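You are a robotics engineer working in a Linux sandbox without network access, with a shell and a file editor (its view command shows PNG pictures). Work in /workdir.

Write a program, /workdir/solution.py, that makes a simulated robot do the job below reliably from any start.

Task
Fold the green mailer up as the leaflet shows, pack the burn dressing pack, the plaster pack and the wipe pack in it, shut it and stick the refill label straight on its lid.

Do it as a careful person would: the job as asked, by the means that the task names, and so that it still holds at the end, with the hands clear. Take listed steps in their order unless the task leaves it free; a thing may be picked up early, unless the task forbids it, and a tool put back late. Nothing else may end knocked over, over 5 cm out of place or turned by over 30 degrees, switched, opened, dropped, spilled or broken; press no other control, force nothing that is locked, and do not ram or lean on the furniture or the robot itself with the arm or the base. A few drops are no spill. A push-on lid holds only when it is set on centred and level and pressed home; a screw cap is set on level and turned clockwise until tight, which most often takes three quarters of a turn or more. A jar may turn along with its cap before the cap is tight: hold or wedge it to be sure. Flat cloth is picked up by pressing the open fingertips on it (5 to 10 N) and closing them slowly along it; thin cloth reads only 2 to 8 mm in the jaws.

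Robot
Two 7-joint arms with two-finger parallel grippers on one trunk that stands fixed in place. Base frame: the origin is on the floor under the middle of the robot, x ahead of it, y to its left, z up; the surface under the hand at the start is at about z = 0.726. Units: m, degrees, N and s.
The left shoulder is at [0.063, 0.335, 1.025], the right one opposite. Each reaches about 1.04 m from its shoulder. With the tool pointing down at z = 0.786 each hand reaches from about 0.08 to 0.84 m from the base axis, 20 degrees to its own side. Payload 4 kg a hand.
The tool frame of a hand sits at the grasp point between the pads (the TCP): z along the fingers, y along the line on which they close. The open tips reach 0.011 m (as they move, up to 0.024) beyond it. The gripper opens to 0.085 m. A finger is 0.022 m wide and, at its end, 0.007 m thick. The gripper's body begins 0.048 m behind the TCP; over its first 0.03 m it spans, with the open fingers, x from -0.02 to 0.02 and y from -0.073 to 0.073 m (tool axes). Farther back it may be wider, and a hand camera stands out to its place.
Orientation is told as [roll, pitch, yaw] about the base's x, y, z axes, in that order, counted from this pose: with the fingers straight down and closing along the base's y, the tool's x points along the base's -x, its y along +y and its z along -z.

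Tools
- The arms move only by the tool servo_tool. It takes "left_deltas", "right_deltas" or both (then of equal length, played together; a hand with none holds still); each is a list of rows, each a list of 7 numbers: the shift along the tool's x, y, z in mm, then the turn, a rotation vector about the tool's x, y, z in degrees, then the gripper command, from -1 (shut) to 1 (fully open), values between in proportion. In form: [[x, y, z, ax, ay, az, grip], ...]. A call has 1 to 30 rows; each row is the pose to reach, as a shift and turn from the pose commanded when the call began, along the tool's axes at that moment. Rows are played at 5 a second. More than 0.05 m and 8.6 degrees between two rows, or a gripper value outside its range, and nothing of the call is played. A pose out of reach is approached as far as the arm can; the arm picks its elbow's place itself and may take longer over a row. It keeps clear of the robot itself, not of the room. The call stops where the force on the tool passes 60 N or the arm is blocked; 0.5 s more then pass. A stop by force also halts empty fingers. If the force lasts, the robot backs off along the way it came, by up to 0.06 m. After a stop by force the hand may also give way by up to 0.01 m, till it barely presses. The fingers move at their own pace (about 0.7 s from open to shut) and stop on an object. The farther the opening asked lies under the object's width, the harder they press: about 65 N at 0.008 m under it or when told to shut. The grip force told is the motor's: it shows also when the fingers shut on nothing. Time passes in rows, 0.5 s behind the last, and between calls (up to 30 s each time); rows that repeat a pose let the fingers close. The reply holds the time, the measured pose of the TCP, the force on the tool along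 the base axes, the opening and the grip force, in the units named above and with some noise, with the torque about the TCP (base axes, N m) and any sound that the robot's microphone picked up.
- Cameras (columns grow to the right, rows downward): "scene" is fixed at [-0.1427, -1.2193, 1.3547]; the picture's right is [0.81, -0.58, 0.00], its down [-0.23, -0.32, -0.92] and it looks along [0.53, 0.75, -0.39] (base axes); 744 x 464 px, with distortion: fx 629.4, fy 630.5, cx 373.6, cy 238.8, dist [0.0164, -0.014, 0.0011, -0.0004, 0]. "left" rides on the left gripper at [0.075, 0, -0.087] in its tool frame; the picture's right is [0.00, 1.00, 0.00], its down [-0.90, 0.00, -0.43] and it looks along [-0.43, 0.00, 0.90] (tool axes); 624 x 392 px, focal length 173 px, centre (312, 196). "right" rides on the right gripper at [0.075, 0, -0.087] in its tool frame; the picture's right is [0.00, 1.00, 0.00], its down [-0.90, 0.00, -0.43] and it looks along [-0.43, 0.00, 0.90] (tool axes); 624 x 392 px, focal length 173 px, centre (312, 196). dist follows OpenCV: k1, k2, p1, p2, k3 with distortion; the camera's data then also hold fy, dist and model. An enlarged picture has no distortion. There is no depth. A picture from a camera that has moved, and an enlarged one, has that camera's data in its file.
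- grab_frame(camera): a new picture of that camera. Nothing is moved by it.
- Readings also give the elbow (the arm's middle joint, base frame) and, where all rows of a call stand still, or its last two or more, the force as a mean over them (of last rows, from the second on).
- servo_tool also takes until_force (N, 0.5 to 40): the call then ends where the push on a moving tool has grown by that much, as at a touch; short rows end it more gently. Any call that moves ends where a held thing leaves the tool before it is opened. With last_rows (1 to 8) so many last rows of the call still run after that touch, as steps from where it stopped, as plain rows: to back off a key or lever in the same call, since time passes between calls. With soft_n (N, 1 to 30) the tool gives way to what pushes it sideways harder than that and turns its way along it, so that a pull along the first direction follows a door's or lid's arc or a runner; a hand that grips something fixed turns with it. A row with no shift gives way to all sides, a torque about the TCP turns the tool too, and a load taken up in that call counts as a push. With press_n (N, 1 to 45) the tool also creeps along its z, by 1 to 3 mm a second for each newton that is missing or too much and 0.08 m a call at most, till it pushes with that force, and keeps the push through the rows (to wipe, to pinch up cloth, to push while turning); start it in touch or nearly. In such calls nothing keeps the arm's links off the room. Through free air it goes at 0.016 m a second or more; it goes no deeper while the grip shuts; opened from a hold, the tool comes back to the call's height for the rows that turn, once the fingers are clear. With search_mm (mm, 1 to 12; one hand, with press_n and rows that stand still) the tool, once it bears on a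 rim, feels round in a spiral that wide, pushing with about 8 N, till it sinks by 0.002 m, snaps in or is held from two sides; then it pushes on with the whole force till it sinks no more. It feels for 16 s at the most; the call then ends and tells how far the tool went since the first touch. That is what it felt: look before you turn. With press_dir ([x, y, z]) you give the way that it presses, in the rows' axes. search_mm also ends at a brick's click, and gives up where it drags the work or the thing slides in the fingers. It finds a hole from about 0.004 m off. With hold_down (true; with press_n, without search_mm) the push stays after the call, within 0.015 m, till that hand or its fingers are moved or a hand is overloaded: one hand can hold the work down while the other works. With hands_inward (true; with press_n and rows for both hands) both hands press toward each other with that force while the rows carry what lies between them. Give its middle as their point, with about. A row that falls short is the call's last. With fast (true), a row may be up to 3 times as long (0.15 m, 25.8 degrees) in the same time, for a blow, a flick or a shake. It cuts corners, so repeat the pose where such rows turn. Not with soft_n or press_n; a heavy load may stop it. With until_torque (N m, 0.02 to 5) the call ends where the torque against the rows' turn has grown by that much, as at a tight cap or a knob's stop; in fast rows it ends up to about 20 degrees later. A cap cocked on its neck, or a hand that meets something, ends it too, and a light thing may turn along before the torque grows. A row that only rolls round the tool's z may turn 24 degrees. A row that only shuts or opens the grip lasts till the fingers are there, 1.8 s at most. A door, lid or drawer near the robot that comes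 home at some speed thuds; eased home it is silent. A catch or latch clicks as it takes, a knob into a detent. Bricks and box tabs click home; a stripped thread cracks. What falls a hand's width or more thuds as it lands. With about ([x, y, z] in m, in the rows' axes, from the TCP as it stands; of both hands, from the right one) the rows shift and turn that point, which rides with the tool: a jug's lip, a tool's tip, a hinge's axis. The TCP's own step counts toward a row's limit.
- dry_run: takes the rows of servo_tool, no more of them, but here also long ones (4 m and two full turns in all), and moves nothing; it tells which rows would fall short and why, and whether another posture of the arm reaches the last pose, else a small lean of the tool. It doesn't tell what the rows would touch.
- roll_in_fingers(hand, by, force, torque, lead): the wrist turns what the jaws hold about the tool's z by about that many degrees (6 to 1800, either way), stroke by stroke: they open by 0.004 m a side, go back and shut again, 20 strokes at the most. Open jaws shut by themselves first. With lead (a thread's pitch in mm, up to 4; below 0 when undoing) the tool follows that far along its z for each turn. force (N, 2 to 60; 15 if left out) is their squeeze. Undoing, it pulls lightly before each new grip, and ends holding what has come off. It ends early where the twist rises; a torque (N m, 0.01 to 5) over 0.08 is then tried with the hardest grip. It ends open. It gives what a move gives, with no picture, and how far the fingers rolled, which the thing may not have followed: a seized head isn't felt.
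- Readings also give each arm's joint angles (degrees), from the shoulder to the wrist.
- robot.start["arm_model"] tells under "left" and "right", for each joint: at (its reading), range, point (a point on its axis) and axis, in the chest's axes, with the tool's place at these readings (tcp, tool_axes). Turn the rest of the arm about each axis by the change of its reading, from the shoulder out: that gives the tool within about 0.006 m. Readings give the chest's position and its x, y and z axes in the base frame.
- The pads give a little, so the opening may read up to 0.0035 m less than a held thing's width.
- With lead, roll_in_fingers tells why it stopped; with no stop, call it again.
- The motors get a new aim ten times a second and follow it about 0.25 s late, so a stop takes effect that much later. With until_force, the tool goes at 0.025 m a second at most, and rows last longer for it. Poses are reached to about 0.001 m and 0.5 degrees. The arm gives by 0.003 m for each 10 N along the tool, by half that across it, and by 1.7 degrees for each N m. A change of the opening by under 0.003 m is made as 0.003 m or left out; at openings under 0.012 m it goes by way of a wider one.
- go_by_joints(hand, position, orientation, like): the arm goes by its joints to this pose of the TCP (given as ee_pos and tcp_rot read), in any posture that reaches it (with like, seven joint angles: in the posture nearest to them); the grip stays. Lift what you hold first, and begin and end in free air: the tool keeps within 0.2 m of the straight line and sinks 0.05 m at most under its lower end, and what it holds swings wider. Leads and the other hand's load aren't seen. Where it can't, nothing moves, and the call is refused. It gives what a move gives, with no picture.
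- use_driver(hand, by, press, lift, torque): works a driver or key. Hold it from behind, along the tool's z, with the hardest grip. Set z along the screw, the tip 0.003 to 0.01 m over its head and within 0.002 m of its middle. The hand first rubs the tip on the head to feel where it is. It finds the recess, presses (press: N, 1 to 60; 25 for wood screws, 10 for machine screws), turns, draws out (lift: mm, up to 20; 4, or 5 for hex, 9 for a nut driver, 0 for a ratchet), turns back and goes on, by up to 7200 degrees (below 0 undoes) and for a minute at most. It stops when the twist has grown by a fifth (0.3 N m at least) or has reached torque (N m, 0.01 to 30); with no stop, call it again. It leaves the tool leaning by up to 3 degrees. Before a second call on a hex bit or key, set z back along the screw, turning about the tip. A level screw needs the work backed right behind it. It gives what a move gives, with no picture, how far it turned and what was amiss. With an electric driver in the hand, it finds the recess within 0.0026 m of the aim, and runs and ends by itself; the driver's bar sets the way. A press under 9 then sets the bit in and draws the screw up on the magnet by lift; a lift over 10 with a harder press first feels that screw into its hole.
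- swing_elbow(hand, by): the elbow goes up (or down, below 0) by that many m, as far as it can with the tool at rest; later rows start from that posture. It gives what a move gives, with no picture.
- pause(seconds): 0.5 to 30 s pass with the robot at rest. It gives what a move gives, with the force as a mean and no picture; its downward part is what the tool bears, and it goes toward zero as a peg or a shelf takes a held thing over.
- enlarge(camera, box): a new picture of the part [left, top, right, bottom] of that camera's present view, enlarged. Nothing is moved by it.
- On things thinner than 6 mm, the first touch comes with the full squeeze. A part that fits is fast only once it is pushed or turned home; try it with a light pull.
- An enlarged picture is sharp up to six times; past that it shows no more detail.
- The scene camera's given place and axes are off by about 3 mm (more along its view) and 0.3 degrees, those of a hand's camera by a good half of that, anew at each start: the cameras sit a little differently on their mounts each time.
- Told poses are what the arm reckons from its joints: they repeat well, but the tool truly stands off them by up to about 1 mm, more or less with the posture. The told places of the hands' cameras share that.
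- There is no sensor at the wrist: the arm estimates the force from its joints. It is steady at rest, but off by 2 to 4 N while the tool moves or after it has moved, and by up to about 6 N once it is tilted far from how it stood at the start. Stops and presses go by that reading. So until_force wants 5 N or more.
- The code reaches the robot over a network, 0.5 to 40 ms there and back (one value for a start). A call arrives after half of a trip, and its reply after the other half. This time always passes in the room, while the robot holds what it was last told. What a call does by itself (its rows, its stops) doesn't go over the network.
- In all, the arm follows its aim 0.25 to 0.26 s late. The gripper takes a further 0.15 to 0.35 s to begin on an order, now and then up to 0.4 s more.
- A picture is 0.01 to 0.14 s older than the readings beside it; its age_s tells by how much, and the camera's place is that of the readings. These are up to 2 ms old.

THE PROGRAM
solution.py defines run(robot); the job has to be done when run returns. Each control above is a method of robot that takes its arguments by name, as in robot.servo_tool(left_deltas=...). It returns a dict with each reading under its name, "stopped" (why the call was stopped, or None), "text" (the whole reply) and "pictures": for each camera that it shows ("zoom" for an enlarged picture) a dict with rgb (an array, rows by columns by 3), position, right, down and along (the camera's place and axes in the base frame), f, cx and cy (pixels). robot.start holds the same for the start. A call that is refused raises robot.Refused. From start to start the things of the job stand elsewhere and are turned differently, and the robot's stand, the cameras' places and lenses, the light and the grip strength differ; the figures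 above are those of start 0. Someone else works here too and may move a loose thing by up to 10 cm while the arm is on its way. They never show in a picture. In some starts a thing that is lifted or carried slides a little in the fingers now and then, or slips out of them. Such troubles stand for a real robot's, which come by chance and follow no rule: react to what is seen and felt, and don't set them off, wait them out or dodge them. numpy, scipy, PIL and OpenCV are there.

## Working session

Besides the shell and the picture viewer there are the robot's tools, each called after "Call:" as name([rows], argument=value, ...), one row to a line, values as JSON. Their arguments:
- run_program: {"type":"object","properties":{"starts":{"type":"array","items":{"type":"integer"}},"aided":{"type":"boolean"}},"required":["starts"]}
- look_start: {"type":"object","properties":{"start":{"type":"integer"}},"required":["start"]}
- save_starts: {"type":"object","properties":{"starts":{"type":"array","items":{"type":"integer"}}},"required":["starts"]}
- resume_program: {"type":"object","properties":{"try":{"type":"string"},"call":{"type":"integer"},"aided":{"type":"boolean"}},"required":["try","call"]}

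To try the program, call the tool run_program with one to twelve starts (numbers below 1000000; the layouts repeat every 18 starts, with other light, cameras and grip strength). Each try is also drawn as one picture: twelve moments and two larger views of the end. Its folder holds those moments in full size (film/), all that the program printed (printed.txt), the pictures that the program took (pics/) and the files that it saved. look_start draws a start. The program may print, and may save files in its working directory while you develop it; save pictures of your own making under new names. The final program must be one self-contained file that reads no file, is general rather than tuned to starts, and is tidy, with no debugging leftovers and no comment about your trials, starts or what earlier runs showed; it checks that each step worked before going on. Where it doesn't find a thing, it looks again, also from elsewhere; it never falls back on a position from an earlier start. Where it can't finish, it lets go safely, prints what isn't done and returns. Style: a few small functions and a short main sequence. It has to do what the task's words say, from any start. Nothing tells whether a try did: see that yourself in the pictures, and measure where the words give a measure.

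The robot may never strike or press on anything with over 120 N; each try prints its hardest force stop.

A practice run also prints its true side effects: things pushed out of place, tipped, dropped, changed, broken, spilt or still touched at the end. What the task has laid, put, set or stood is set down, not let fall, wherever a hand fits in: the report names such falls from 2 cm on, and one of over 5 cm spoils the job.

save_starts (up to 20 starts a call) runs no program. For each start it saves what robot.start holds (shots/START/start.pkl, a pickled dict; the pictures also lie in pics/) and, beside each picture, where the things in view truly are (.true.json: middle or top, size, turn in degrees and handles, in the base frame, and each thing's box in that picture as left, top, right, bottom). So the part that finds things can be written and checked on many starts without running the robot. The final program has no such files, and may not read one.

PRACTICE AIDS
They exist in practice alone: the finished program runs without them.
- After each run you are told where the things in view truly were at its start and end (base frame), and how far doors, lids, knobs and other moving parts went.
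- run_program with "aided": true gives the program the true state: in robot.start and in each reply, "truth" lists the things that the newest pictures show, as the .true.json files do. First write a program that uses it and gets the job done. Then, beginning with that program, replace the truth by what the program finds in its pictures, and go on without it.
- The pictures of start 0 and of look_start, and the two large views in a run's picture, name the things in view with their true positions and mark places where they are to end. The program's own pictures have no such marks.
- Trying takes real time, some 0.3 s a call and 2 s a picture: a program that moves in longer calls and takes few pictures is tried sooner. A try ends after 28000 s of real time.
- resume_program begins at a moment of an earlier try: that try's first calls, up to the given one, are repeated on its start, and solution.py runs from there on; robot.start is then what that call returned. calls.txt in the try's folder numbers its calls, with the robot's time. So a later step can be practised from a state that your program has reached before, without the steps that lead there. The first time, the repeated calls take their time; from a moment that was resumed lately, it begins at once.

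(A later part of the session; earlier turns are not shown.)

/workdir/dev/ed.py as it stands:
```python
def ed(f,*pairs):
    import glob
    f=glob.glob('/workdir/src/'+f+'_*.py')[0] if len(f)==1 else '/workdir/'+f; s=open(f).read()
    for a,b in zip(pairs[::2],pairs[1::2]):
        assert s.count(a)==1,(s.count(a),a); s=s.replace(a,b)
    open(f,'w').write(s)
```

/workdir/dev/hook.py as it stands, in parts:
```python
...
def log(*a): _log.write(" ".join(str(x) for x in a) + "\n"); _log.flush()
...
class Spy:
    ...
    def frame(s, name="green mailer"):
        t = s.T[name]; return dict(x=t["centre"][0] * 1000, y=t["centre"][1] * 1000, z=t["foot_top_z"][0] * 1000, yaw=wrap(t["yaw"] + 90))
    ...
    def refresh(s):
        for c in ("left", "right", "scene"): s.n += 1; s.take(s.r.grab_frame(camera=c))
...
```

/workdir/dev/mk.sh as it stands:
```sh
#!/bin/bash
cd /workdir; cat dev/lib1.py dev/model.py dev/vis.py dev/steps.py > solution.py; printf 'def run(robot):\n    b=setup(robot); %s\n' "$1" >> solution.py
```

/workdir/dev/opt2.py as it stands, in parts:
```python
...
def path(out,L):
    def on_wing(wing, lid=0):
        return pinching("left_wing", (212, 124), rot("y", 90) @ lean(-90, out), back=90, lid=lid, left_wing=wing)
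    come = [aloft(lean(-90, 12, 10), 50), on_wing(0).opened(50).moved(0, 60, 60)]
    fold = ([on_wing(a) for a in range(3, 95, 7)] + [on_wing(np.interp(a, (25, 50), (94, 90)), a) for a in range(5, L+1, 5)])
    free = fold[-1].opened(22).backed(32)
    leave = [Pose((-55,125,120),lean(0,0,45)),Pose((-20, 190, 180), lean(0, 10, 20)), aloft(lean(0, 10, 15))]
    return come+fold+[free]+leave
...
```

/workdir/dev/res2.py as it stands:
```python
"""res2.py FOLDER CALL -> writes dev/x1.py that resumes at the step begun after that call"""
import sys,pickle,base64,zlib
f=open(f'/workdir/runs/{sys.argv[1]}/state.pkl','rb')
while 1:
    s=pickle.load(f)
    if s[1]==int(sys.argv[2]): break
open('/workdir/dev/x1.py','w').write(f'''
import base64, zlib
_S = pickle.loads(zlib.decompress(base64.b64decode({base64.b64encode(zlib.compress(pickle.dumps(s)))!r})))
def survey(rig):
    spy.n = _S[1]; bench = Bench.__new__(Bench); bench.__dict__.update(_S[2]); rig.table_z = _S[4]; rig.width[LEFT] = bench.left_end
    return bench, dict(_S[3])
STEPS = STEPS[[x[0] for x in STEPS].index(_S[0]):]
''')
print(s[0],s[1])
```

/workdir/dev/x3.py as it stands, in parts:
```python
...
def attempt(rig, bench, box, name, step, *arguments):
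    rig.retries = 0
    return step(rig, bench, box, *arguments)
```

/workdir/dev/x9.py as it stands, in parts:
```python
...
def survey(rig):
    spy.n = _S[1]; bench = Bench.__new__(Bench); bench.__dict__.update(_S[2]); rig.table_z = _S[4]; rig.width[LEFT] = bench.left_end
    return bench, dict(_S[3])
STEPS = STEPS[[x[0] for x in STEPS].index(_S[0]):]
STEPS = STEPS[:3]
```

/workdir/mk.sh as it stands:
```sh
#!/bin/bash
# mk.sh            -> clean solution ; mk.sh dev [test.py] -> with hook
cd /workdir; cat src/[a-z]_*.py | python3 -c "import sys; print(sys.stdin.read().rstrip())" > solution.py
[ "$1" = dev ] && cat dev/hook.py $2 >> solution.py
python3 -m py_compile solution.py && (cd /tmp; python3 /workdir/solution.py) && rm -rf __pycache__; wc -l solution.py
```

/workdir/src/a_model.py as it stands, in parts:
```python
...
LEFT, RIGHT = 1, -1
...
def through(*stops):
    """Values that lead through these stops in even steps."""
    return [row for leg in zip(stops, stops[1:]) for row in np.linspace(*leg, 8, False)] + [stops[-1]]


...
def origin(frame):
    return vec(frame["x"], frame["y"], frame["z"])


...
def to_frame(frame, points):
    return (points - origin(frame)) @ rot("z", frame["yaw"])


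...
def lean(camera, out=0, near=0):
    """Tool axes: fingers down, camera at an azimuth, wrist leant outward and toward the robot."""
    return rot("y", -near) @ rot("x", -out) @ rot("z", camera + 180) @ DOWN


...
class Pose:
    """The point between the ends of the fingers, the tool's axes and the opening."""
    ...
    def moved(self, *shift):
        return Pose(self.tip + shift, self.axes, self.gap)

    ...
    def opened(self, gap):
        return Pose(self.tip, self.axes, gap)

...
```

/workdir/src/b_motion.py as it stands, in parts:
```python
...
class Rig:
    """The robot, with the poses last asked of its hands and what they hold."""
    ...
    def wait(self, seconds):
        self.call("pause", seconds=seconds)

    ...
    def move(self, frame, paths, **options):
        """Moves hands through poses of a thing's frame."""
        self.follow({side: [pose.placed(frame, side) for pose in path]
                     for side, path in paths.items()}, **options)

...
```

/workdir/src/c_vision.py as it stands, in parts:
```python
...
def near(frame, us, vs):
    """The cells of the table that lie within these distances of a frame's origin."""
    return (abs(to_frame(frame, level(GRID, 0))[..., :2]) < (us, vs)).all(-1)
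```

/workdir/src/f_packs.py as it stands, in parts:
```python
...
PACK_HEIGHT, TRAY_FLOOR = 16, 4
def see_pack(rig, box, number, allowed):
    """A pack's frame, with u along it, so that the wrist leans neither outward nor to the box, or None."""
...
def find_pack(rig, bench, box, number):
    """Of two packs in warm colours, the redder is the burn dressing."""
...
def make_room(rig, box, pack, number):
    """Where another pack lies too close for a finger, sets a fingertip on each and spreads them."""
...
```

Call:
resume_program(try="092_start141", call=243, aided=true)

```text
start 141: the program ran to its end; ended at 764 s after 143 calls; force stops 0; side effects: none; picture: runs/094_start141/film.png
truly, at the start (base frame, m): green mailer middle [0.586, 0.061, 0.736], turned -126.0 degrees; burn dressing pack middle [0.71, -0.402, 0.746], turned -177.0 degrees; green mailer inside top [0.589, 0.059, 0.737], turned -126.0 degrees; plaster pack middle [0.705, -0.319, 0.746], turned -179.0 degrees; wipe pack middle [0.715, -0.487, 0.746], turned -174.0 degrees; refill label middle [0.631, 0.395, 0.809], turned -122.0 degrees; green mailer front wall middle [0.508, 0.117, 0.736], turned to 0.0 degrees (shut 90.0, open 0.0); green mailer right front ear middle [0.438, 0.017, 0.736], turned to -0.0 degrees (shut 90.0, open 0.0); green mailer right inner wall middle [0.464, -0.107, 0.736], turned to 0.0 degrees (shut 90.0, open 0.0); green mailer right outer wall middle [0.508, -0.047, 0.736], turned to 0.0 degrees (shut 90.0, open 0.0); green mailer left front ear middle [0.581, 0.216, 0.736], turned to -0.0 degrees (shut 90.0, open 0.0); green mailer right wall top middle [0.486, -0.077, 0.736], turned to 0.0 degrees (shut 90.0, open 0.0); green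 mailer right back ear middle [0.591, -0.093, 0.736], turned to 0.0 degrees (shut 90.0, open 0.0); green mailer right lid wing middle [0.675, -0.142, 0.736], turned to 0.0 degrees (shut 90.0, open 0.0); green mailer left outer wall middle [0.664, 0.169, 0.736], turned to 0.0 degrees (shut 90.0, open 0.0); green mailer back wall middle [0.664, 0.005, 0.736], turned to -0.0 degrees (shut 90.0, open 0.0)
truly, at the end (base frame, m): green mailer middle [0.628, -0.044, 0.736], turned -90.0 degrees; burn dressing pack middle [0.63, -0.043, 0.745], turned -180.0 degrees; green mailer inside top [0.632, -0.044, 0.737], turned -90.0 degrees; plaster pack middle [0.627, -0.043, 0.761], turned 180.0 degrees; wipe pack middle [0.627, -0.044, 0.777], turned -180.0 degrees; refill label middle [0.631, 0.395, 0.809], turned -122.0 degrees; green mailer right lid wing middle [0.692, -0.157, 0.865], turned to 0.0 degrees (shut 90.0, open 0.0); green mailer right wall top middle [0.628, -0.139, 0.805], turned to 90.9 degrees (shut 90.0, open 0.0); green mailer right outer wall middle [0.628, -0.143, 0.77], turned to 89.6 degrees (shut 90.0, open 0.0); green mailer right inner wall middle [0.628, -0.135, 0.771], turned to 88.6 degrees (shut 90.0, open 0.0); green mailer right back ear middle [0.662, -0.139, 0.769], turned to 89.5 degrees (shut 90.0, open 0.0); green mailer tuck flap middle [0.695, -0.044, 0.955], turned to -0.0 degrees (shut 90.0, open 0.0); green mailer lid middle [0.692, -0.044, 0.865], turned to -1.1 degrees (shut 90.0, open 0.0); refill tray middle [0.715, -0.395, 0.741], turned -177.0 degrees; green mailer front wall middle [0.567, -0.044, 0.77], turned to 89.8 degrees (shut 90.0, open 0.0); green mailer back wall middle [0.69, -0.044, 0.77], turned to 89.4 degrees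 (shut 90.0, open 0.0)
truly, parts that move: green mailer front wall turns from 90 (shut) to 0 (open) degrees: 0 at the start, 0 to 89.8 on the way, 89.8 at the end; green mailer right front ear turns from 90 (shut) to 0 (open) degrees: -0 at the start, -0 to 89.6 on the way, 89.6 at the end; green mailer right inner wall turns from 90 (shut) to 0 (open) degrees: 0 at the start, 0 to 88.6 on the way, 88.6 at the end; green mailer right outer wall turns from 90 (shut) to 0 (open) degrees: 0 at the start, 0 to 89.6 on the way, 89.6 at the end; green mailer left front ear turns from 90 (shut) to 0 (open) degrees: -0 at the start, -0 to 90 on the way, 90 at the end; green mailer right wall top turns from 90 (shut) to 0 (open) degrees: 0 at the start, 0 to 90.9 on the way, 90.9 at the end; green mailer right back ear turns from 90 (shut) to 0 (open) degrees: 0 at the start, 0 to 89.5 on the way, 89.5 at the end; green mailer right lid wing turns from 90 (shut) to 0 (open) degrees: 0 at the start, 0 to 0 on the way, 0 at the end
Trying to pack the burn dressing pack: a move stopped: stopped in row 1 (right hand): the force on the tool ch
```

```bash
cd /workdir && cut -c1-230 runs/094_start141/log.txt | sed 's/box\[[^]]*\]//; s/>> stopped.*//' | grep -v -E "overview|centre_box|LOOK" | head -70
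```

```text
== pack the burn dressing pack after call 243
244 approach/swing:380 t596 R[-108,-356,349]F[1,1,-1]g0.0/47 q[-50,15,-51,86,12,70,-1]  F=90 lbe=90 lfe=90 liw=89 llw=1 low=90 lwt=90 lid=-1 riw=89 row=90 rwt=91
252 approach/swing:380 t601 R[60,-336,144]F[0,0,0]g0.0/46 q[-32,44,-45,87,43,42,-22]  B=89
253 put_in/stack:1118 t602 R[41,-337,93]F[-1,0,-1]g68.8/0  
257 put_in/stack:1123 t603 R[63,-337,40]F[-1,-1,0]g74.0/0  
258 put_in/stack:1124 t605 R[62,-336,24]F[0,0,2]g74.0/0   plaster[707,-319,746,-179,0] wipe[716,-486,746,-175,0] 
!! Trying to pack the burn dressing pack: a move stopped: stopped in row 1 (right hand): the force on the tool changed by as much as was asked; the commanded pose now lies on the row's line, as far along as the tool got.
259 let_go/release:401 t606 R[61,-336,24]F[-1,-1,2]g85.2/0   dressing[690,-380,746,-177,0] plaster[707,-318,746,-179,0] tray[712,-401,741,-177,0]
260 let_go/release:402 t607 R[39,-339,79]F[-1,1,0]g84.8/0  
261 attempt/let_go:416 t610 R[39,-338,310]F[0,0,-1]g84.8/0  
262 approach/swing:380 t611 L[-107,219,350]F[0,-1,0]g0.0/45 q[58,15,48,84,-8,71,-11]  
264 approach/swing:380 t614 R[-108,-220,350]F[-1,0,0]g84.8/0 q[-32,17,-56,87,20,70,-26]  
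== pack the burn dressing pack after call 269
270 approach/swing:380 t619 R[-27,-236,349]F[-1,0,2]g0.0/43 q[-24,27,-51,72,27,76,-24]  rfe=90
281 approach/swing:380 t624 R[60,-304,144]F[-1,0,0]g0.0/44 q[-27,42,-41,88,41,40,-25]  
282 put_in/make_room:1087 t626 R[60,-304,34]F[-2,-1,1]g36.0/0  
283 make_room/feel:352 t628 R[61,-304,24]F[-1,0,2]g36.0/0   dressing[690,-379,746,-177,0] plaster[708,-318,746,-179,0] wipe[717,-486,746,-175,0] 
284 put_in/make_room:1090 t636 R[60,-303,24]F[-1,0,5]g68.0/1   dressing[691,-387,746,-175,0] plaster[709,-317,746,-179,0] wipe[718,-485,746,-175,0] tray[713,-401,741,-177,0]
285 put_in/make_room:1091 t638 R[59,-303,144]F[0,-1,0]g68.0/0  
286 approach/swing:380 t639 R[63,-337,144]F[-2,0,0]g68.0/0 q[-31,45,-43,87,42,41,-22]  
287 put_in/stack:1118 t640 R[30,-337,95]F[0,0,-1]g74.0/0  
291 put_in/stack:1123 t642 R[65,-343,40]F[-1,0,-1]g74.0/0  
292 put_in/stack:1124 t644 R[64,-344,17]F[-2,0,4]g74.0/0   tray[713,-400,741,-177,0]
293 grip_lightly/jaws:347 t646 R[66,-343,11]F[-2,0,1]g59.2/0   dressing[693,-384,746,-175,0] plaster[712,-308,746,178,0] wipe[719,-480,746,-175,0] tray[715,-395,741,-177,0]
294 grip_lightly/jaws:347 t647 R[66,-343,10]F[-2,0,1]g52.0/0   dressing[694,-387,746,-175,0]
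295 grip_lightly/jaws:347 t649 R[66,-343,11]F[-2,0,1]g58.0/0  
296 grip_lightly/jaws:347 t650 R[66,-343,10]F[-2,0,1]g51.6/2  
297 grip_lightly/jaws:347 t651 R[66,-343,11]F[-2,0,1]g58.4/0  
298 grip_lightly/jaws:347 t653 R[66,-343,10]F[-2,0,1]g52.0/1  
299 grip_lightly/jaws:347 t654 R[66,-343,11]F[-2,0,1]g57.6/0  
300 grip_lightly/jaws:347 t656 R[66,-343,10]F[-2,0,1]g51.6/3  
301 put_in/stack:1126 t657 R[65,-343,99]F[-1,0,-2]g51.6/3   dressing[693,-387,836,-175,0]
302 put_in/stack:1127 t660 R[-42,-191,94]F[-1,1,-1]g51.6/3   dressing[586,-234,831,-180,0]
307 put_in/stack:1129 t666 R[3,0,92]F[1,1,-1]g51.6/3  rbe=90 dressing[631,-44,828,-180,0]
308 put_in/stack:1130 t669 R[2,0,20]F[-1,0,2]g51.6/3   dressing[630,-44,756,-180,0]
309 put_in/stack:1131 t670 R[3,0,12]F[0,-1,0]g51.6/3   dressing[630,-43,749,-180,0]
310 stack/jaws:347 t671 R[2,0,15]F[0,-1,1]g65.2/0   dressing[630,-43,745,-180,0]
311 put_in/stack:1134 t674 R[3,0,100]F[0,1,0]g65.2/0  
312 f/put_in:1146 t675 R[-28,-15,140]F[0,-1,-1]g65.2/0  
316 f/put_in:1149 t678 R[-42,-230,210]F[-1,2,0]g65.2/0  
== pack the plaster pack after call 316
317 approach/swing:380 t680 R[-107,-356,350]F[0,1,0]g65.2/0 q[-44,14,-42,86,9,68,1]  
322 approach/swing:380 t686 R[84,-264,145]F[-1,1,1]g0.0/46 q[-18,44,-38,83,42,44,-35]  
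323 put_in/stack:1118 t688 R[64,-263,94]F[-1,0,1]g74.8/0  
327 put_in/stack:1123 t690 R[85,-265,40]F[-1,0,1]g74.8/0  
328 put_in/stack:1124 t692 R[85,-265,15]F[1,1,2]g74.8/0  
329 grip_lightly/jaws:347 t693 R[87,-265,10]F[1,1,2]g56.8/0  
330 grip_lightly/jaws:347 t695 R[87,-265,9]F[0,1,2]g50.0/0   plaster[712,-309,746,178,0]
331 grip_lightly/jaws:347 t696 R[87,-265,10]F[0,1,2]g56.8/0  
332 grip_lightly/jaws:347 t698 R[87,-265,9]F[0,1,2]g50.0/1  
333 grip_lightly/jaws:347 t699 R[87,-265,10]F[0,1,2]g56.0/0  
334 grip_lightly/jaws:347 t701 R[87,-265,9]F[0,1,2]g49.6/3  
335 put_in/stack:1126 t702 R[85,-265,99]F[1,0,-1]g49.6/3   plaster[710,-309,836,178,0]
336 put_in/stack:1127 t704 R[-44,-191,95]F[0,0,0]g49.6/2   plaster[581,-234,832,-180,0]
341 put_in/stack:1129 t709 R[2,1,91]F[0,-1,0]g49.6/2   plaster[627,-43,828,-180,0]
342 put_in/stack:1130 t712 R[2,0,36]F[-1,-1,-1]g49.6/2   plaster[627,-43,773,-180,0]
343 put_in/stack:1131 t713 R[3,0,29]F[0,0,0]g49.6/2   plaster[627,-43,765,-180,0]
344 stack/jaws:347 t714 R[1,0,31]F[0,0,0]g63.2/0   plaster[627,-43,761,180,0]
345 put_in/stack:1134 t717 R[2,-1,100]F[0,0,0]g63.2/0  
346 f/put_in:1146 t718 R[-28,0,140]F[0,-1,0]g66.4/0  
350 f/put_in:1149 t720 R[-43,-230,210]F[0,1,-1]g66.4/0  
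== pack the wipe pack after call 350
351 approach/swing:380 t723 R[-108,-356,350]F[0,0,0]g66.4/0 q[-44,13,-42,87,9,68,1]  
356 approach/swing:380 t728 R[91,-436,144]F[0,-1,0]g0.0/43 q[-41,52,-50,75,42,49,-7]  
357 put_in/stack:1118 t730 R[70,-438,95]F[0,0,0]g74.4/0  
361 put_in/stack:1123 t731 R[93,-437,40]F[-2,0,0]g74.4/0  
362 put_in/stack:1124 t732 R[92,-437,14]F[1,0,1]g74.4/0  
363 grip_lightly/jaws:347 t734 R[93,-436,11]F[1,0,1]g61.2/0  
364 grip_lightly/jaws:347 t735 R[94,-436,10]F[1,0,1]g54.4/0  
365 grip_lightly/jaws:347 t737 R[93,-436,11]F[1,0,1]g60.4/0  
```

```bash
cd /workdir && python3 - <<'E'
import sys; sys.path.insert(0,'dev')
from ed import ed
ed('f','lean(0, 0, 22), 36)','lean(0, 0, 22), 32)','through(36, 68) for _ in range(3)','through(32, 85) for _ in range(2)','.opened(68)','.opened(85)','moved(0, 0, -1.5)','moved(0, 0, -1)')
E
python3 dev/res2.py 092_start141 243
cat dev/x1.py > dev/x9.py; cat >> dev/x9.py <<'E'
def test(robot):
    rig = Rig(robot); bench, box = survey(rig); rig.retries = 1
    pack = find_pack(rig, bench, box, 0)
    make_room(rig, box, pack, 0); spy.refresh(); rig.wait(0.5)
    # push the pack against the wipe pack
    tip = Pose((0, -26, PACK_HEIGHT + 15), lean(0, 0, 22))
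    pack = see_pack(rig, box, 0, near(pack, 70, 45))
    rig.move(pack, {RIGHT: [tip.moved(0, -9, 60)] * 4 + [tip.moved(0, -9, 0)]}); rig.move(pack, {RIGHT: [tip.moved(0, -9, -15)]}, step=4)
    d = to_frame(pack, origin(spy.frame("wipe pack")))[1]; log("wipe at", d)
    rig.move(pack, {RIGHT: [tip.moved(0, -4 - d - 56, -15)]}, step=4); rig.move(pack, {RIGHT: [tip.moved(0, -10 - d - 56, 250)]}); spy.refresh(); rig.wait(0.5)
    attempt(rig, bench, box, *STEPS[0])
E
./mk.sh dev dev/x9.py
```

```text
pack the burn dressing pack 243
1519 solution.py
```

Call:
resume_program(try="092_start141", call=243, aided=true)

```text
start 141: the program ran to its end; ended at 744 s after 145 calls; force stops 0; side effects: none; picture: runs/095_start141/film.png
truly, at the start (base frame, m): green mailer middle [0.586, 0.061, 0.736], turned -126.0 degrees; burn dressing pack middle [0.71, -0.402, 0.746], turned -177.0 degrees; green mailer inside top [0.589, 0.059, 0.737], turned -126.0 degrees; plaster pack middle [0.705, -0.319, 0.746], turned -179.0 degrees; wipe pack middle [0.715, -0.487, 0.746], turned -174.0 degrees; refill label middle [0.631, 0.395, 0.809], turned -122.0 degrees; green mailer front wall middle [0.508, 0.117, 0.736], turned to 0.0 degrees (shut 90.0, open 0.0); green mailer right front ear middle [0.438, 0.017, 0.736], turned to -0.0 degrees (shut 90.0, open 0.0); green mailer right inner wall middle [0.464, -0.107, 0.736], turned to 0.0 degrees (shut 90.0, open 0.0); green mailer right outer wall middle [0.508, -0.047, 0.736], turned to 0.0 degrees (shut 90.0, open 0.0); green mailer left front ear middle [0.581, 0.216, 0.736], turned to -0.0 degrees (shut 90.0, open 0.0); green mailer right wall top middle [0.486, -0.077, 0.736], turned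 to 0.0 degrees (shut 90.0, open 0.0); green mailer right back ear middle [0.591, -0.093, 0.736], turned to 0.0 degrees (shut 90.0, open 0.0); green mailer right lid wing middle [0.675, -0.142, 0.736], turned to 0.0 degrees (shut 90.0, open 0.0); green mailer left outer wall middle [0.664, 0.169, 0.736], turned to 0.0 degrees (shut 90.0, open 0.0); green mailer back wall middle [0.664, 0.005, 0.736], turned to -0.0 degrees (shut 90.0, open 0.0)
truly, at the end (base frame, m): green mailer middle [0.628, -0.044, 0.736], turned -90.0 degrees; burn dressing pack middle [0.628, -0.044, 0.745], turned -180.0 degrees; green mailer inside top [0.632, -0.044, 0.737], turned -90.0 degrees; plaster pack middle [0.712, -0.323, 0.746], turned -178.0 degrees; wipe pack middle [0.73, -0.508, 0.746], turned -170.0 degrees; refill label middle [0.631, 0.395, 0.809], turned -122.0 degrees; green mailer right lid wing middle [0.692, -0.157, 0.865], turned to 0.0 degrees (shut 90.0, open 0.0); green mailer right wall top middle [0.628, -0.139, 0.805], turned to 90.9 degrees (shut 90.0, open 0.0); green mailer right outer wall middle [0.628, -0.143, 0.77], turned to 89.6 degrees (shut 90.0, open 0.0); green mailer right inner wall middle [0.628, -0.135, 0.771], turned to 88.6 degrees (shut 90.0, open 0.0); green mailer tuck flap middle [0.695, -0.044, 0.955], turned to -0.0 degrees (shut 90.0, open 0.0); green mailer lid middle [0.692, -0.044, 0.865], turned to -1.1 degrees (shut 90.0, open 0.0); refill tray middle [0.718, -0.406, 0.741], turned -176.0 degrees; green mailer front wall middle [0.567, -0.044, 0.77], turned to 89.8 degrees (shut 90.0, open 0.0); green mailer back wall middle [0.69, -0.044, 0.77], turned to 89.4 degrees (shut 90.0, open 0.0); green mailer left lid wing middle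 [0.692, 0.069, 0.865], turned to 1.2 degrees (shut 90.0, open 0.0)
truly, parts that move: green mailer front wall turns from 90 (shut) to 0 (open) degrees: 0 at the start, 0 to 89.8 on the way, 89.8 at the end; green mailer right front ear turns from 90 (shut) to 0 (open) degrees: -0 at the start, -0 to 89.6 on the way, 89.6 at the end; green mailer right inner wall turns from 90 (shut) to 0 (open) degrees: 0 at the start, 0 to 88.6 on the way, 88.6 at the end; green mailer right outer wall turns from 90 (shut) to 0 (open) degrees: 0 at the start, 0 to 89.6 on the way, 89.6 at the end; green mailer left front ear turns from 90 (shut) to 0 (open) degrees: -0 at the start, -0 to 90 on the way, 90 at the end; green mailer right wall top turns from 90 (shut) to 0 (open) degrees: 0 at the start, 0 to 90.9 on the way, 90.9 at the end; green mailer right back ear turns from 90 (shut) to 0 (open) degrees: 0 at the start, 0 to 89.5 on the way, 89.5 at the end; green mailer right lid wing turns from 90 (shut) to 0 (open) degrees: 0 at the start, 0 to 0 on the way, 0 at the end
Trying to pack the burn dressing pack: a move stopped: stopped in row 1 (right hand): the force on the tool ch
Trying to pack the burn dressing pack: a move stopped: stopped in row 1 (right hand): the force on the tool ch
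```

```bash
cd /workdir && cut -c1-230 runs/095_start141/log.txt | sed 's/box\[[^]]*\]//; s/>> stopped.*//; s/: a move stop.*//' | grep -v -E "overview|centre_box|LOOK|swing|let_go|grip_lightly" | head -60
```

```text
256 test/make_room:1087 t602 R[60,-304,34]F[-2,-1,-1]g32.0/0  F=90
257 make_room/feel:352 t605 R[61,-305,24]F[0,0,0]g32.0/0   
258 test/make_room:1090 t609 R[60,-304,24]F[-1,0,2]g85.2/1   dressing[692,-385,746,-176,0] plaster[708,-319,746,-179,0] wipe[718,-486,746,-175,0] tray[713,-401,741,-177,0]
259 test/make_room:1091 t611 R[59,-304,145]F[-1,0,-2]g85.2/0  
263 run/test:1512 t612  
267 run/test:1516 t614 R[61,-306,34]F[0,0,-1]g0.0/33  
268 run/test:1516 t616 R[62,-306,19]F[0,0,0]g0.0/33  
wipe at -102.24892325551042
269 run/test:1518 t619 R[65,-358,19]F[-1,0,2]g0.0/33   dressing[701,-432,746,-166,0] wipe[718,-488,746,-173,0]
270 run/test:1518 t621 R[66,-352,285]F[0,1,-1]g0.0/33  
274 run/test:1518 t622  
== pack the burn dressing pack after call 274
284 put_in/stack:1118 t630 R[54,-393,95]F[2,-1,1]g74.4/0  
288 put_in/stack:1123 t632 R[74,-388,40]F[0,0,1]g74.4/0  
289 put_in/stack:1124 t634 R[74,-389,24]F[0,1,2]g74.4/0   
!! Trying to pack the burn dressing pack
== pack the burn dressing pack after call 300
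314 put_in/make_room:1087 t656 R[89,-444,35]F[-1,0,1]g32.0/0  
315 make_room/feel:352 t659 R[89,-444,24]F[-2,0,1]g32.0/1   dressing[702,-432,746,-166,0] plaster[709,-319,746,-179,0] 
316 put_in/make_room:1090 t664 R[89,-444,24]F[-3,0,2]g85.2/0   dressing[703,-430,746,-166,0] plaster[710,-318,746,-179,0] wipe[721,-490,746,-173,0] tray[715,-401,741,-177,0]
317 put_in/make_room:1091 t665 R[90,-445,145]F[0,1,0]g85.2/0  
319 put_in/stack:1118 t668 R[50,-421,95]F[0,0,-1]g74.4/0  
324 put_in/stack:1118 t670 R[46,-394,95]F[1,0,0]g74.4/0  
328 put_in/stack:1123 t672 R[76,-387,41]F[0,0,0]g74.4/0  
329 put_in/stack:1124 t674 R[77,-387,24]F[0,0,2]g74.4/0   dressing[704,-430,746,-166,0] wipe[722,-490,746,-173,0] 
!! Trying to pack the burn dressing pack
== pack the burn dressing pack after call 340
356 put_in/make_room:1087 t698 R[82,-417,35]F[0,0,-1]g32.0/0  
357 make_room/feel:352 t701 R[83,-418,24]F[-1,-1,1]g32.0/0   
358 put_in/make_room:1090 t705 R[82,-418,24]F[-2,0,3]g85.2/0   dressing[706,-429,746,-167,0] plaster[711,-319,746,-178,0] wipe[727,-500,746,-172,0] tray[717,-401,741,-176,0]
359 put_in/make_room:1091 t707 R[83,-416,144]F[-1,-1,0]g85.2/0  
361 put_in/stack:1118 t710 R[33,-396,95]F[0,-1,-1]g74.4/0  
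365 put_in/stack:1123 t712 R[79,-385,40]F[-2,0,-1]g74.4/0  
366 put_in/stack:1124 t714 R[80,-385,17]F[0,0,2]g74.4/1   tray[717,-402,741,-176,0]
373 put_in/stack:1126 t725 R[79,-385,99]F[0,-1,-2]g51.6/2   dressing[705,-429,836,-167,0]
374 put_in/stack:1127 t728 R[-41,-190,94]F[0,-2,1]g51.6/4   dressing[585,-234,831,-180,0]
379 put_in/stack:1129 t732 R[3,-1,91]F[0,1,-1]g51.6/2  rbe=90 dressing[628,-44,827,-180,0]
380 put_in/stack:1130 t736 R[2,-1,20]F[1,0,0]g51.6/3   dressing[628,-44,756,-180,0]
381 put_in/stack:1131 t737 R[2,-1,12]F[1,0,0]g51.6/3   dressing[628,-44,748,-180,0]
382 stack/jaws:347 t738 R[1,-1,14]F[1,0,1]g65.2/0   dressing[628,-44,745,-180,0]
383 put_in/stack:1134 t740 R[2,-1,101]F[0,1,-1]g65.2/0  
384 f/put_in:1146 t741 R[-28,-31,139]F[-1,0,1]g65.2/0  
388 f/put_in:1149 t744 R[-43,-230,209]F[-1,1,-1]g65.2/0  
```

```bash
cd /workdir && python3 - <<'E'
import sys; sys.path.insert(0,'dev')
from ed import ed
ed('f','moved(0, 0, -1)','moved(0, 0, -3)')
E
./mk.sh dev dev/x9.py
```

```text
1519 solution.py
```

Call:
resume_program(try="092_start141", call=243, aided=true)

```text
start 141: the program ran to its end; ended at 698 s after 108 calls; force stops 0; side effects: none; picture: runs/096_start141/film.png
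truly, at the start (base frame, m): green mailer middle [0.586, 0.061, 0.736], turned -126.0 degrees; burn dressing pack middle [0.71, -0.402, 0.746], turned -177.0 degrees; green mailer inside top [0.589, 0.059, 0.737], turned -126.0 degrees; plaster pack middle [0.705, -0.319, 0.746], turned -179.0 degrees; wipe pack middle [0.715, -0.487, 0.746], turned -174.0 degrees; refill label middle [0.631, 0.395, 0.809], turned -122.0 degrees; green mailer front wall middle [0.508, 0.117, 0.736], turned to 0.0 degrees (shut 90.0, open 0.0); green mailer right front ear middle [0.438, 0.017, 0.736], turned to -0.0 degrees (shut 90.0, open 0.0); green mailer right inner wall middle [0.464, -0.107, 0.736], turned to 0.0 degrees (shut 90.0, open 0.0); green mailer right outer wall middle [0.508, -0.047, 0.736], turned to 0.0 degrees (shut 90.0, open 0.0); green mailer left front ear middle [0.581, 0.216, 0.736], turned to -0.0 degrees (shut 90.0, open 0.0); green mailer right wall top middle [0.486, -0.077, 0.736], turned to 0.0 degrees (shut 90.0, open 0.0); green mailer right back ear middle [0.591, -0.093, 0.736], turned to 0.0 degrees (shut 90.0, open 0.0); green mailer right lid wing middle [0.675, -0.142, 0.736], turned to 0.0 degrees (shut 90.0, open 0.0); green mailer left outer wall middle [0.664, 0.169, 0.736], turned to 0.0 degrees (shut 90.0, open 0.0); green mailer back wall middle [0.664, 0.005, 0.736], turned to -0.0 degrees (shut 90.0, open 0.0)
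truly, at the end (base frame, m): green mailer middle [0.628, -0.044, 0.736], turned -90.0 degrees; burn dressing pack middle [0.629, -0.044, 0.745], turned -180.0 degrees; green mailer inside top [0.632, -0.044, 0.737], turned -90.0 degrees; plaster pack middle [0.709, -0.32, 0.746], turned -179.0 degrees; wipe pack middle [0.723, -0.494, 0.746], turned -170.0 degrees; refill label middle [0.631, 0.395, 0.809], turned -122.0 degrees; green mailer right lid wing middle [0.692, -0.157, 0.865], turned to 0.0 degrees (shut 90.0, open 0.0); green mailer right wall top middle [0.628, -0.139, 0.805], turned to 90.9 degrees (shut 90.0, open 0.0); green mailer right outer wall middle [0.628, -0.143, 0.77], turned to 89.6 degrees (shut 90.0, open 0.0); green mailer right inner wall middle [0.628, -0.135, 0.771], turned to 88.6 degrees (shut 90.0, open 0.0); green mailer right back ear middle [0.662, -0.139, 0.769], turned to 89.5 degrees (shut 90.0, open 0.0); green mailer tuck flap middle [0.695, -0.044, 0.955], turned to -0.0 degrees (shut 90.0, open 0.0); green mailer lid middle [0.692, -0.044, 0.865], turned to -1.1 degrees (shut 90.0, open 0.0); refill tray middle [0.714, -0.404, 0.741], turned -176.0 degrees; green mailer front wall middle [0.567, -0.044, 0.77], turned to 89.8 degrees (shut 90.0, open 0.0); green mailer back wall middle [0.69, -0.044, 0.77], turned to 89.4 degrees (shut 90.0, open 0.0)
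truly, parts that move: green mailer front wall turns from 90 (shut) to 0 (open) degrees: 0 at the start, 0 to 89.8 on the way, 89.8 at the end; green mailer right front ear turns from 90 (shut) to 0 (open) degrees: -0 at the start, -0 to 89.6 on the way, 89.6 at the end; green mailer right inner wall turns from 90 (shut) to 0 (open) degrees: 0 at the start, 0 to 88.6 on the way, 88.6 at the end; green mailer right outer wall turns from 90 (shut) to 0 (open) degrees: 0 at the start, 0 to 89.6 on the way, 89.6 at the end; green mailer left front ear turns from 90 (shut) to 0 (open) degrees: -0 at the start, -0 to 90 on the way, 90 at the end; green mailer right wall top turns from 90 (shut) to 0 (open) degrees: 0 at the start, 0 to 90.9 on the way, 90.9 at the end; green mailer right back ear turns from 90 (shut) to 0 (open) degrees: 0 at the start, 0 to 89.5 on the way, 89.5 at the end; green mailer right lid wing turns from 90 (shut) to 0 (open) degrees: 0 at the start, 0 to 0 on the way, 0 at the end
Trying to pack the burn dressing pack: a move stopped: stopped in row 1 (right hand): the force on the tool ch
```

```bash
cd /workdir && cut -c1-230 runs/096_start141/log.txt | sed 's/box\[[^]]*\]//; s/>> stopped.*//; s/: a move stop.*//' | grep -v -E "overview|centre_box|LOOK|swing|let_go|grip_lightly" | head -32
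```

```text
256 test/make_room:1087 t602 R[60,-304,35]F[-2,0,0]g32.0/0  F=90
257 make_room/feel:352 t605 R[60,-304,24]F[0,0,1]g32.0/0   plaster[706,-318,746,-179,0] wipe[716,-486,746,-175,0] 
258 test/make_room:1090 t610 R[59,-304,24]F[-3,2,6]g85.6/1   dressing[690,-398,746,-176,0] plaster[707,-318,746,-179,0] wipe[717,-487,746,-175,0] tray[712,-402,741,-177,0]
259 test/make_room:1091 t611 R[59,-304,145]F[1,-2,0]g85.2/0  
263 run/test:1512 t612  
267 run/test:1516 t614 R[61,-320,34]F[-1,1,1]g0.0/33  
268 run/test:1516 t616 R[60,-320,19]F[0,0,0]g0.0/33  
wipe at -89.25393359393448
269 run/test:1518 t618 R[63,-358,20]F[-1,1,0]g0.0/33   dressing[697,-433,746,-167,0] wipe[717,-487,746,-174,0]
270 run/test:1518 t620 R[62,-352,285]F[-1,0,0]g0.0/33  
274 run/test:1518 t622  
== pack the burn dressing pack after call 274
284 put_in/stack:1118 t629 R[49,-393,95]F[0,1,2]g74.4/0  
288 put_in/stack:1123 t630 R[70,-389,40]F[0,-1,0]g74.4/0  
289 put_in/stack:1124 t632 R[70,-389,24]F[0,0,2]g74.4/0   wipe[717,-488,746,-174,0] 
!! Trying to pack the burn dressing pack
== pack the burn dressing pack after call 300
314 put_in/make_room:1087 t654 R[84,-445,34]F[0,-2,0]g32.0/0  
315 make_room/feel:352 t656 R[83,-446,24]F[-1,0,2]g32.0/0   
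316 put_in/make_room:1090 t661 R[83,-445,21]F[0,0,1]g84.8/0   dressing[696,-416,746,-176,0] plaster[707,-317,746,-179,0] wipe[718,-484,746,-174,0] tray[712,-401,741,-177,0]
317 put_in/make_room:1091 t662 R[83,-445,145]F[0,-2,-2]g84.8/0  
319 put_in/stack:1118 t664 R[44,-421,95]F[0,2,0]g74.0/0  
324 put_in/stack:1118 t667 R[37,-374,95]F[-1,0,0]g74.0/0  
328 put_in/stack:1123 t669 R[69,-372,40]F[-2,0,1]g74.0/0  
329 put_in/stack:1124 t670 R[70,-372,17]F[0,0,4]g74.0/0   wipe[718,-485,746,-173,0]
336 put_in/stack:1126 t681 R[69,-372,99]F[-1,1,0]g51.6/2   dressing[696,-415,836,-175,0]
337 put_in/stack:1127 t683 R[-41,-190,95]F[-1,0,-1]g51.6/2   dressing[586,-234,832,-180,0]
342 put_in/stack:1129 t688 R[2,0,90]F[-1,0,0]g51.6/3  rbe=90 dressing[629,-44,827,-180,0]
343 put_in/stack:1130 t691 R[3,0,19]F[0,1,1]g51.6/2  lbe=90 dressing[629,-44,756,-180,0]
344 put_in/stack:1131 t692 R[2,-1,12]F[1,-1,1]g51.6/2   dressing[629,-44,748,-180,0]
345 stack/jaws:347 t694 R[1,-1,14]F[1,-1,1]g65.6/0   dressing[629,-44,745,-180,0]
346 put_in/stack:1134 t695 R[3,0,101]F[1,1,0]g65.6/0  
```

```bash
cd /workdir && python3 - <<'E'
import sys; sys.path.insert(0,'dev')
from ed import ed
ed('f','''            return rig.move(pack, {RIGHT: [over.moved(0, 0, 110).opened(85)]})
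    return None
''','''            rig.move(pack, {RIGHT: [over.moved(0, 0, 110).opened(85)]})
            break
''')
E
./mk.sh && python3 dev/fake.py 0 14 | tail -5; python3 -m pyflakes solution.py 2>/dev/null; cp solution.py dev/clean_v3.py; cat src/g_lid.py src/h_label.py
```

```text
1419 solution.py
0 [(501, -125), (536, -125), (541, -120), (520, -212), (630, -44), (555, -44)] 492.0 roll_side-1/r:-11,q4,w380,l[1020]
14 [(489, 182), (524, 182), (576, 80), (600, 0), (630, 24), (555, 8)] 768.0 

# ---------------------------------------------------------------- shutting the lid

BRACED_X = 555


def wings_inside(box):
    return box.get("lid", 0) > 24 and min(box["left_wing"], box["right_wing"]) > 45


def fold_wings(rig, bench, box):
    """Both hands fold a wing each and tilt the lid till the wings are inside the side walls."""
    def on_wing(wing, lid):
        return pinching("left_wing", (214, 116), rot("y", 90) @ lean(-90, 12),
                        back=90, lid=lid, left_wing=wing)

    if wings_inside(box):
        return
    centre_box(rig, bench, box)
    square(box, "back")
    lid, come, fold = box.setdefault("lid", 0), {}, {}
    tilt = [on_wing(np.interp(a, (25, 50), (94, 90)), a) for a in np.linspace(lid, 58, 13)[1:]]
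    leave = [Pose((-60, 105, 130), lean(0, 0, 40)), Pose((-35, 170, 170), lean(0, 0, 20)),
             Pose((-20, 180, 300), lean(0, 0, 15))]
    for side, hand in HANDS.items():
        fold[side] = [on_wing(a, lid) for a in np.linspace(box.setdefault(hand + "_wing", 0), 94, 14)]
        come[side] = [Pose((30, 175, 300), lean(-90, 5, 8), 50),
                      fold[side][0].opened(50).moved(0, 40, 70)]
        rig.prepare(box, side, come[side] + fold[side] + tilt + [tilt[-1].backed(32)] + leave)
    rig.move(box, come)
    rig.pinch(box, {side: fold[side][0] for side in HANDS}, 50, 35)
    rig.move(box, {side: fold[side] + tilt for side in HANDS})
    rig.wait(8)
    rig.release(HANDS, 22, 32)
    rig.move(box, dict.fromkeys(HANDS, leave), step=20)
    look(rig, box, lid=38, left_wing=85, right_wing=85)
    check(wings_inside(box), "the wings are not inside the walls")


def brace_box(rig, box):
    """The left hand stands behind the back wall, so that the box stays. Gives its way back."""
    stop = Pose((71, 0, 55), lean(-15, 38, -19))
    way = [aloft(lean(0, 10, 15)), stop.moved(30, 170, 150), stop.moved(15, 20, 15), stop.moved(12, 0, 0)]
    rig.prepare(box, LEFT, way + [stop])
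    rig.move(box, {LEFT: way})
    rig.move(box, {LEFT: [stop]}, step=4)
    return way[::-1]


def fold_tuck(rig, bench, box):
    """From the side, the right hand creases the tuck flap, and the lid so that it rests half shut."""
    def on_tuck(*stops):
        return [pinching("tuck", (284, 64), rot("y", 90) @ lean(90, 90), back=90, lid=lid, tuck=tuck)
                for lid, tuck in through(*stops)]

    if box.setdefault("tuck", 0) > 40:
        return
    square(box, "left_wing", "right_wing", angle=87)
    square(box, "lid", angle=box["lid"])
    centre_box(rig, bench, box, BRACED_X)
    half = max(box["lid"] - 3, 45)
    low = np.interp(box["lid"], (32, 42, 46), (77, 62, half))
    tilt, fold = on_tuck((box["lid"] + 1, box["tuck"]), (low, 0)), on_tuck((low, 0), (half, 97))
    come = [aloft(tilt[0].axes), tilt[0].opened(56).backed(90)]
    ease = on_tuck((half, 97), (half, 58))
    leave = [ease[-1].backed(110), aloft(lean(45, 30, 10))]
    rig.prepare(box, RIGHT, come + tilt + fold + ease + leave)
    way_back = brace_box(rig, box)
    rig.move(box, {RIGHT: come})
    rig.pinch(box, {RIGHT: tilt[0]}, 56, 35)
    box["fixed"] -= {"lid"}
    for crease in tilt, fold:
        rig.move(box, {RIGHT: crease}, step=10, turn=6)
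        rig.wait(10)
    rig.move(box, {RIGHT: ease}, turn=6)
    rig.release([RIGHT], 28, 45)
    rig.move(box, {RIGHT: leave, LEFT: way_back})
    look(rig, box, lid=half, tuck=55)
    check(box["tuck"] > 40, "the tuck flap is not creased")


def shut_lid(rig, bench, box):
    """With one finger on the tuck flap and one on the lid, the right hand leads the flap in."""
    def by_pad(panel, u, gap, near=22, **creases):
        turn, shift = panel_frames(dict(back=90, **creases))[panel]
        middle = rot("y", -near) @ (gap / 2 if panel == "tuck" else -gap / 2, 0, 0)
        return Pose(turn @ (u, 0, -CARD / 2) + shift + middle, lean(90, 0, near), gap)

    def astride(lid, tuck, gap):
        near = np.clip(lid + tuck / 2 - 82, 3, 22)
        down_flap = min((gap * heading(lid - near)[0] - 2) / heading(tuck)[1], 46)
        return by_pad("tuck", 250 + down_flap, gap, near, lid=lid, tuck=tuck)

    centre_box(rig, bench, box, BRACED_X)
    half = np.clip(box["lid"] - 2, 48, 55)
    lead = [astride(*row) for row in through(
        (min(box["lid"], 55), 54, 72), (55, 70, 70), (half, 114, 48), (half + 3, 120, 48),
        (62, 120, 48), (70, 106, 48))]
    come = [aloft(lean(45, 10, 15), 48), lead[0].moved(0, 30, 110), lead[0].backed(35)]
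    shut = [by_pad("lid", 206, 70, lid=lid) for lid in (70, 75, 80, 85, 90, 92)]
    press = [Pose((-45, 0, LID_HEIGHT + h), lean(90, 0, 10)) for h in (40, 10, -7, -7, -7, 15)]
    rig.prepare(box, RIGHT, come + lead + shut + press)
    way_back = brace_box(rig, box)
    rig.move(box, {RIGHT: come})
    rig.move(box, {RIGHT: lead}, step=5, turn=4, until_force=16)
    rig.move(box, {RIGHT: shut}, step=3, until_force=20)
    rig.move(box, {RIGHT: [shut[-1].moved(0, 0, 45)], LEFT: way_back})
    rig.move(box, {RIGHT: press}, step=6)
    height = rig.feel(RIGHT, 30) - box["z"]
    rig.move(box, {RIGHT: [press[0], aloft(lean(0, 10, 15))]})
    look(rig, box, lid=90, tuck=90)
    check(height < LID_HEIGHT + 4 and min(box["lid"], box["tuck"]) > 75, "the lid is not shut")
    square(box, "lid", "tuck")


# ---------------------------------------------------------------- the label

FEEDER_HEIGHT, LID_HEIGHT = 75.5, 70.5
BEND, CREEP = vec(-15, 0, 0), vec(3, 3, 0)
WATCH = Pose((-15, -15, 140), lean(0, 12, 12))


def see_label(rig, z, allowed):
    """The label's frame, with u from its free end to its green heading, or None."""
    band = find_printed(rig, LEFT, "green", 102, 24, z, allowed)
    return band and shifted({**band, "yaw": wrap(band["yaw"], 180)}, -34, 0, 0)


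def find_label(rig, bench, box):
    z = box["z"] + FEEDER_HEIGHT
    allowed = (GRID[..., 1] > box["y"] + 130) & (abs(bench.depth(GRID) - 200) < 220)
    for y, x in np.roll([(330, 520), (250, 600), (420, 480)], -rig.retries, 0):
        overview(rig, LEFT, y, x)
        if label := see_label(rig, z, allowed):
            return label
    raise Trouble("the label is not to be seen")


def measure_label(rig, side, expected, tilt=0, droop=0):
    """The frame of the label, from its white part as it shows against the lid."""
    def white(frame):
        return [to_world(frame, BEND + rectangle(us, (-51, 51)) @ rot("y", angle).T)
                for us, angle in (((-31, 0), tilt), ((0, 37), tilt + droop))]

    view = snapshot(rig, side, to_world(expected, patch((-80, 80), (-90, 90))))
    label = fit([view], "pale", white, expected)
    spots = to_world(label, patch((-40, 10), (-45, 45)))
    check(view.sample(view.scores["pale"], spots).mean() > 0.3, "the label is not over the lid")
    return label


def label_spot(box):
    return shifted(box, 0, -20, LID_HEIGHT)


def dab(u, v, axes):
    return [Pose((u, v, h), axes) for h in (8, -6, -6, -6, 8)]


def lay_label(rig, bench, box):
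    """The right hand peels the label off by a corner and lays it on the lid; the left pins it."""
    def by_corner(tilt, u=0, h=0, peel=0, gap=0):
        axes = rot("z", -slant) @ lean(-90, 0, 90)
        pose = Pose((-26 - 11 * heading(slant)[1], 32, 0), axes, gap).turned(rot("y", tilt), BEND)
        return pose.turned(rot("x", peel), (0, 32, 0)).moved(u, 0, h)

    def peels_off():
        rig.move(label, {RIGHT: tug})
        return rig.aim[RIGHT].tip[2] - rig.measured(RIGHT, 0).tip[2] < 2.8

    if box.get("labelled"):
        return
    centre_box(rig, bench, box)
    label = find_label(rig, bench, box)
    slant = np.clip(58 - label["yaw"], 35, 75)
    come = [by_corner(4, -50, 200).backed(60), by_corner(4, -40, 40, gap=22)]
    tug = [by_corner(0, 0, -1)] * 2 + [by_corner(0, 0, 0, 5)] * 4 + [by_corner(0, 0, 9, 5)] * 2
    lift = [by_corner(0, 0, 20, 5), by_corner(15, -10, 70)]
    lay = [by_corner(*row) for row in ((15, 15, 70), (15, 15, 45), (22, 8, 30), (30, 3, 20),
                                       (37, 1, 10), (42, 0, 2))]
    free = lay[-1].opened(12).moved(*(rot("y", 42) @ (0, 0, 6)))
    leave = [free.backed(60).moved(0, 0, 60), free.backed(60).moved(30, 0, 180)]
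    rig.approach(RIGHT, [pose.placed(label, RIGHT) for pose in come + [by_corner(4)] + lift]
                 + [pose.placed(label_spot(box), RIGHT) for pose in lay + leave])
    for _ in range(3):
        rig.follow({RIGHT: [come[1].placed(label, RIGHT)], LEFT: [WATCH.moved(*origin(label))]})
        before, label = label, see_label(rig, label["z"], near(label, 160, 160) & ~near(box, 90, 130))
        check(label, "the label is no longer there")
        if apart(label, before) < 12:
            break
    rig.move(label, {RIGHT: [by_corner(4, -30, gap=22)]})
    rig.move(label, {RIGHT: [by_corner(2, gap=22)]}, until_force=7)
    rig.move(label, {RIGHT: [by_corner(2)] * 5})
    check(rig.gap(RIGHT) > 0.25, "the jaws missed the label")
    rig.holding[RIGHT] = 0.25
    check(any(peels_off() for _ in range(8)), "the label does not peel off")
    rig.move(label, {RIGHT: lift[:1]}, until_force=8)
    rig.move(label, {RIGHT: lift[1:]}, step=10)
    rig.move(label_spot(box), {RIGHT: lay[:1], LEFT: [WATCH]}, step=25)
    look(rig, box)
    spot = label_spot(box)
    rig.move(spot, {RIGHT: lay[:2], LEFT: [WATCH]}, step=10)
    hover = shifted(spot, 15, 0, 45)
    held = measure_label(rig, LEFT, hover, 15, 24)
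    aim = {**shifted(hover, *to_frame(held, origin(spot)) - CREEP), "yaw": 2 * spot["yaw"] - held["yaw"]}
    rig.move(aim, {RIGHT: lay[1:]}, step=4, turn=3)
    over, pin, *_ = dab(36, 0, WATCH.axes)
    rig.move(spot, {LEFT: [over.moved(0, 0, 90), over]})
    rig.move(spot, {LEFT: [pin]}, step=3)
    rig.holding.clear()
    box["labelled"] = True
    rig.move(aim, {RIGHT: [free] * 4 + [free.backed(45)]}, step=3)
    rig.move(spot, {RIGHT: leave, LEFT: [WATCH, WATCH.moved(0, 250, 100)]})


def press_label(rig, bench, box):
    """The right hand presses the label on all over, then looks whether it sits straight."""
    spot, come = label_spot(box), [WATCH.moved(0, 150, 100), WATCH]
    dabs = [pose for v in (0, 34, -34) for u in (0, 30, -30) for pose in dab(u, v, lean(0))]
    rig.prepare(spot, RIGHT, come + dabs)
    rig.move(spot, {RIGHT: come + dabs[:1]})
    rig.move(spot, {RIGHT: dabs}, step=7)
    rig.move(spot, {RIGHT: [WATCH]})
    look(rig, box)
    label = measure_label(rig, RIGHT, label_spot(box))
    check(abs(label["yaw"] - box["yaw"]) < 5 and apart(label, label_spot(box)) < 14,
          "the label sits askew")
```

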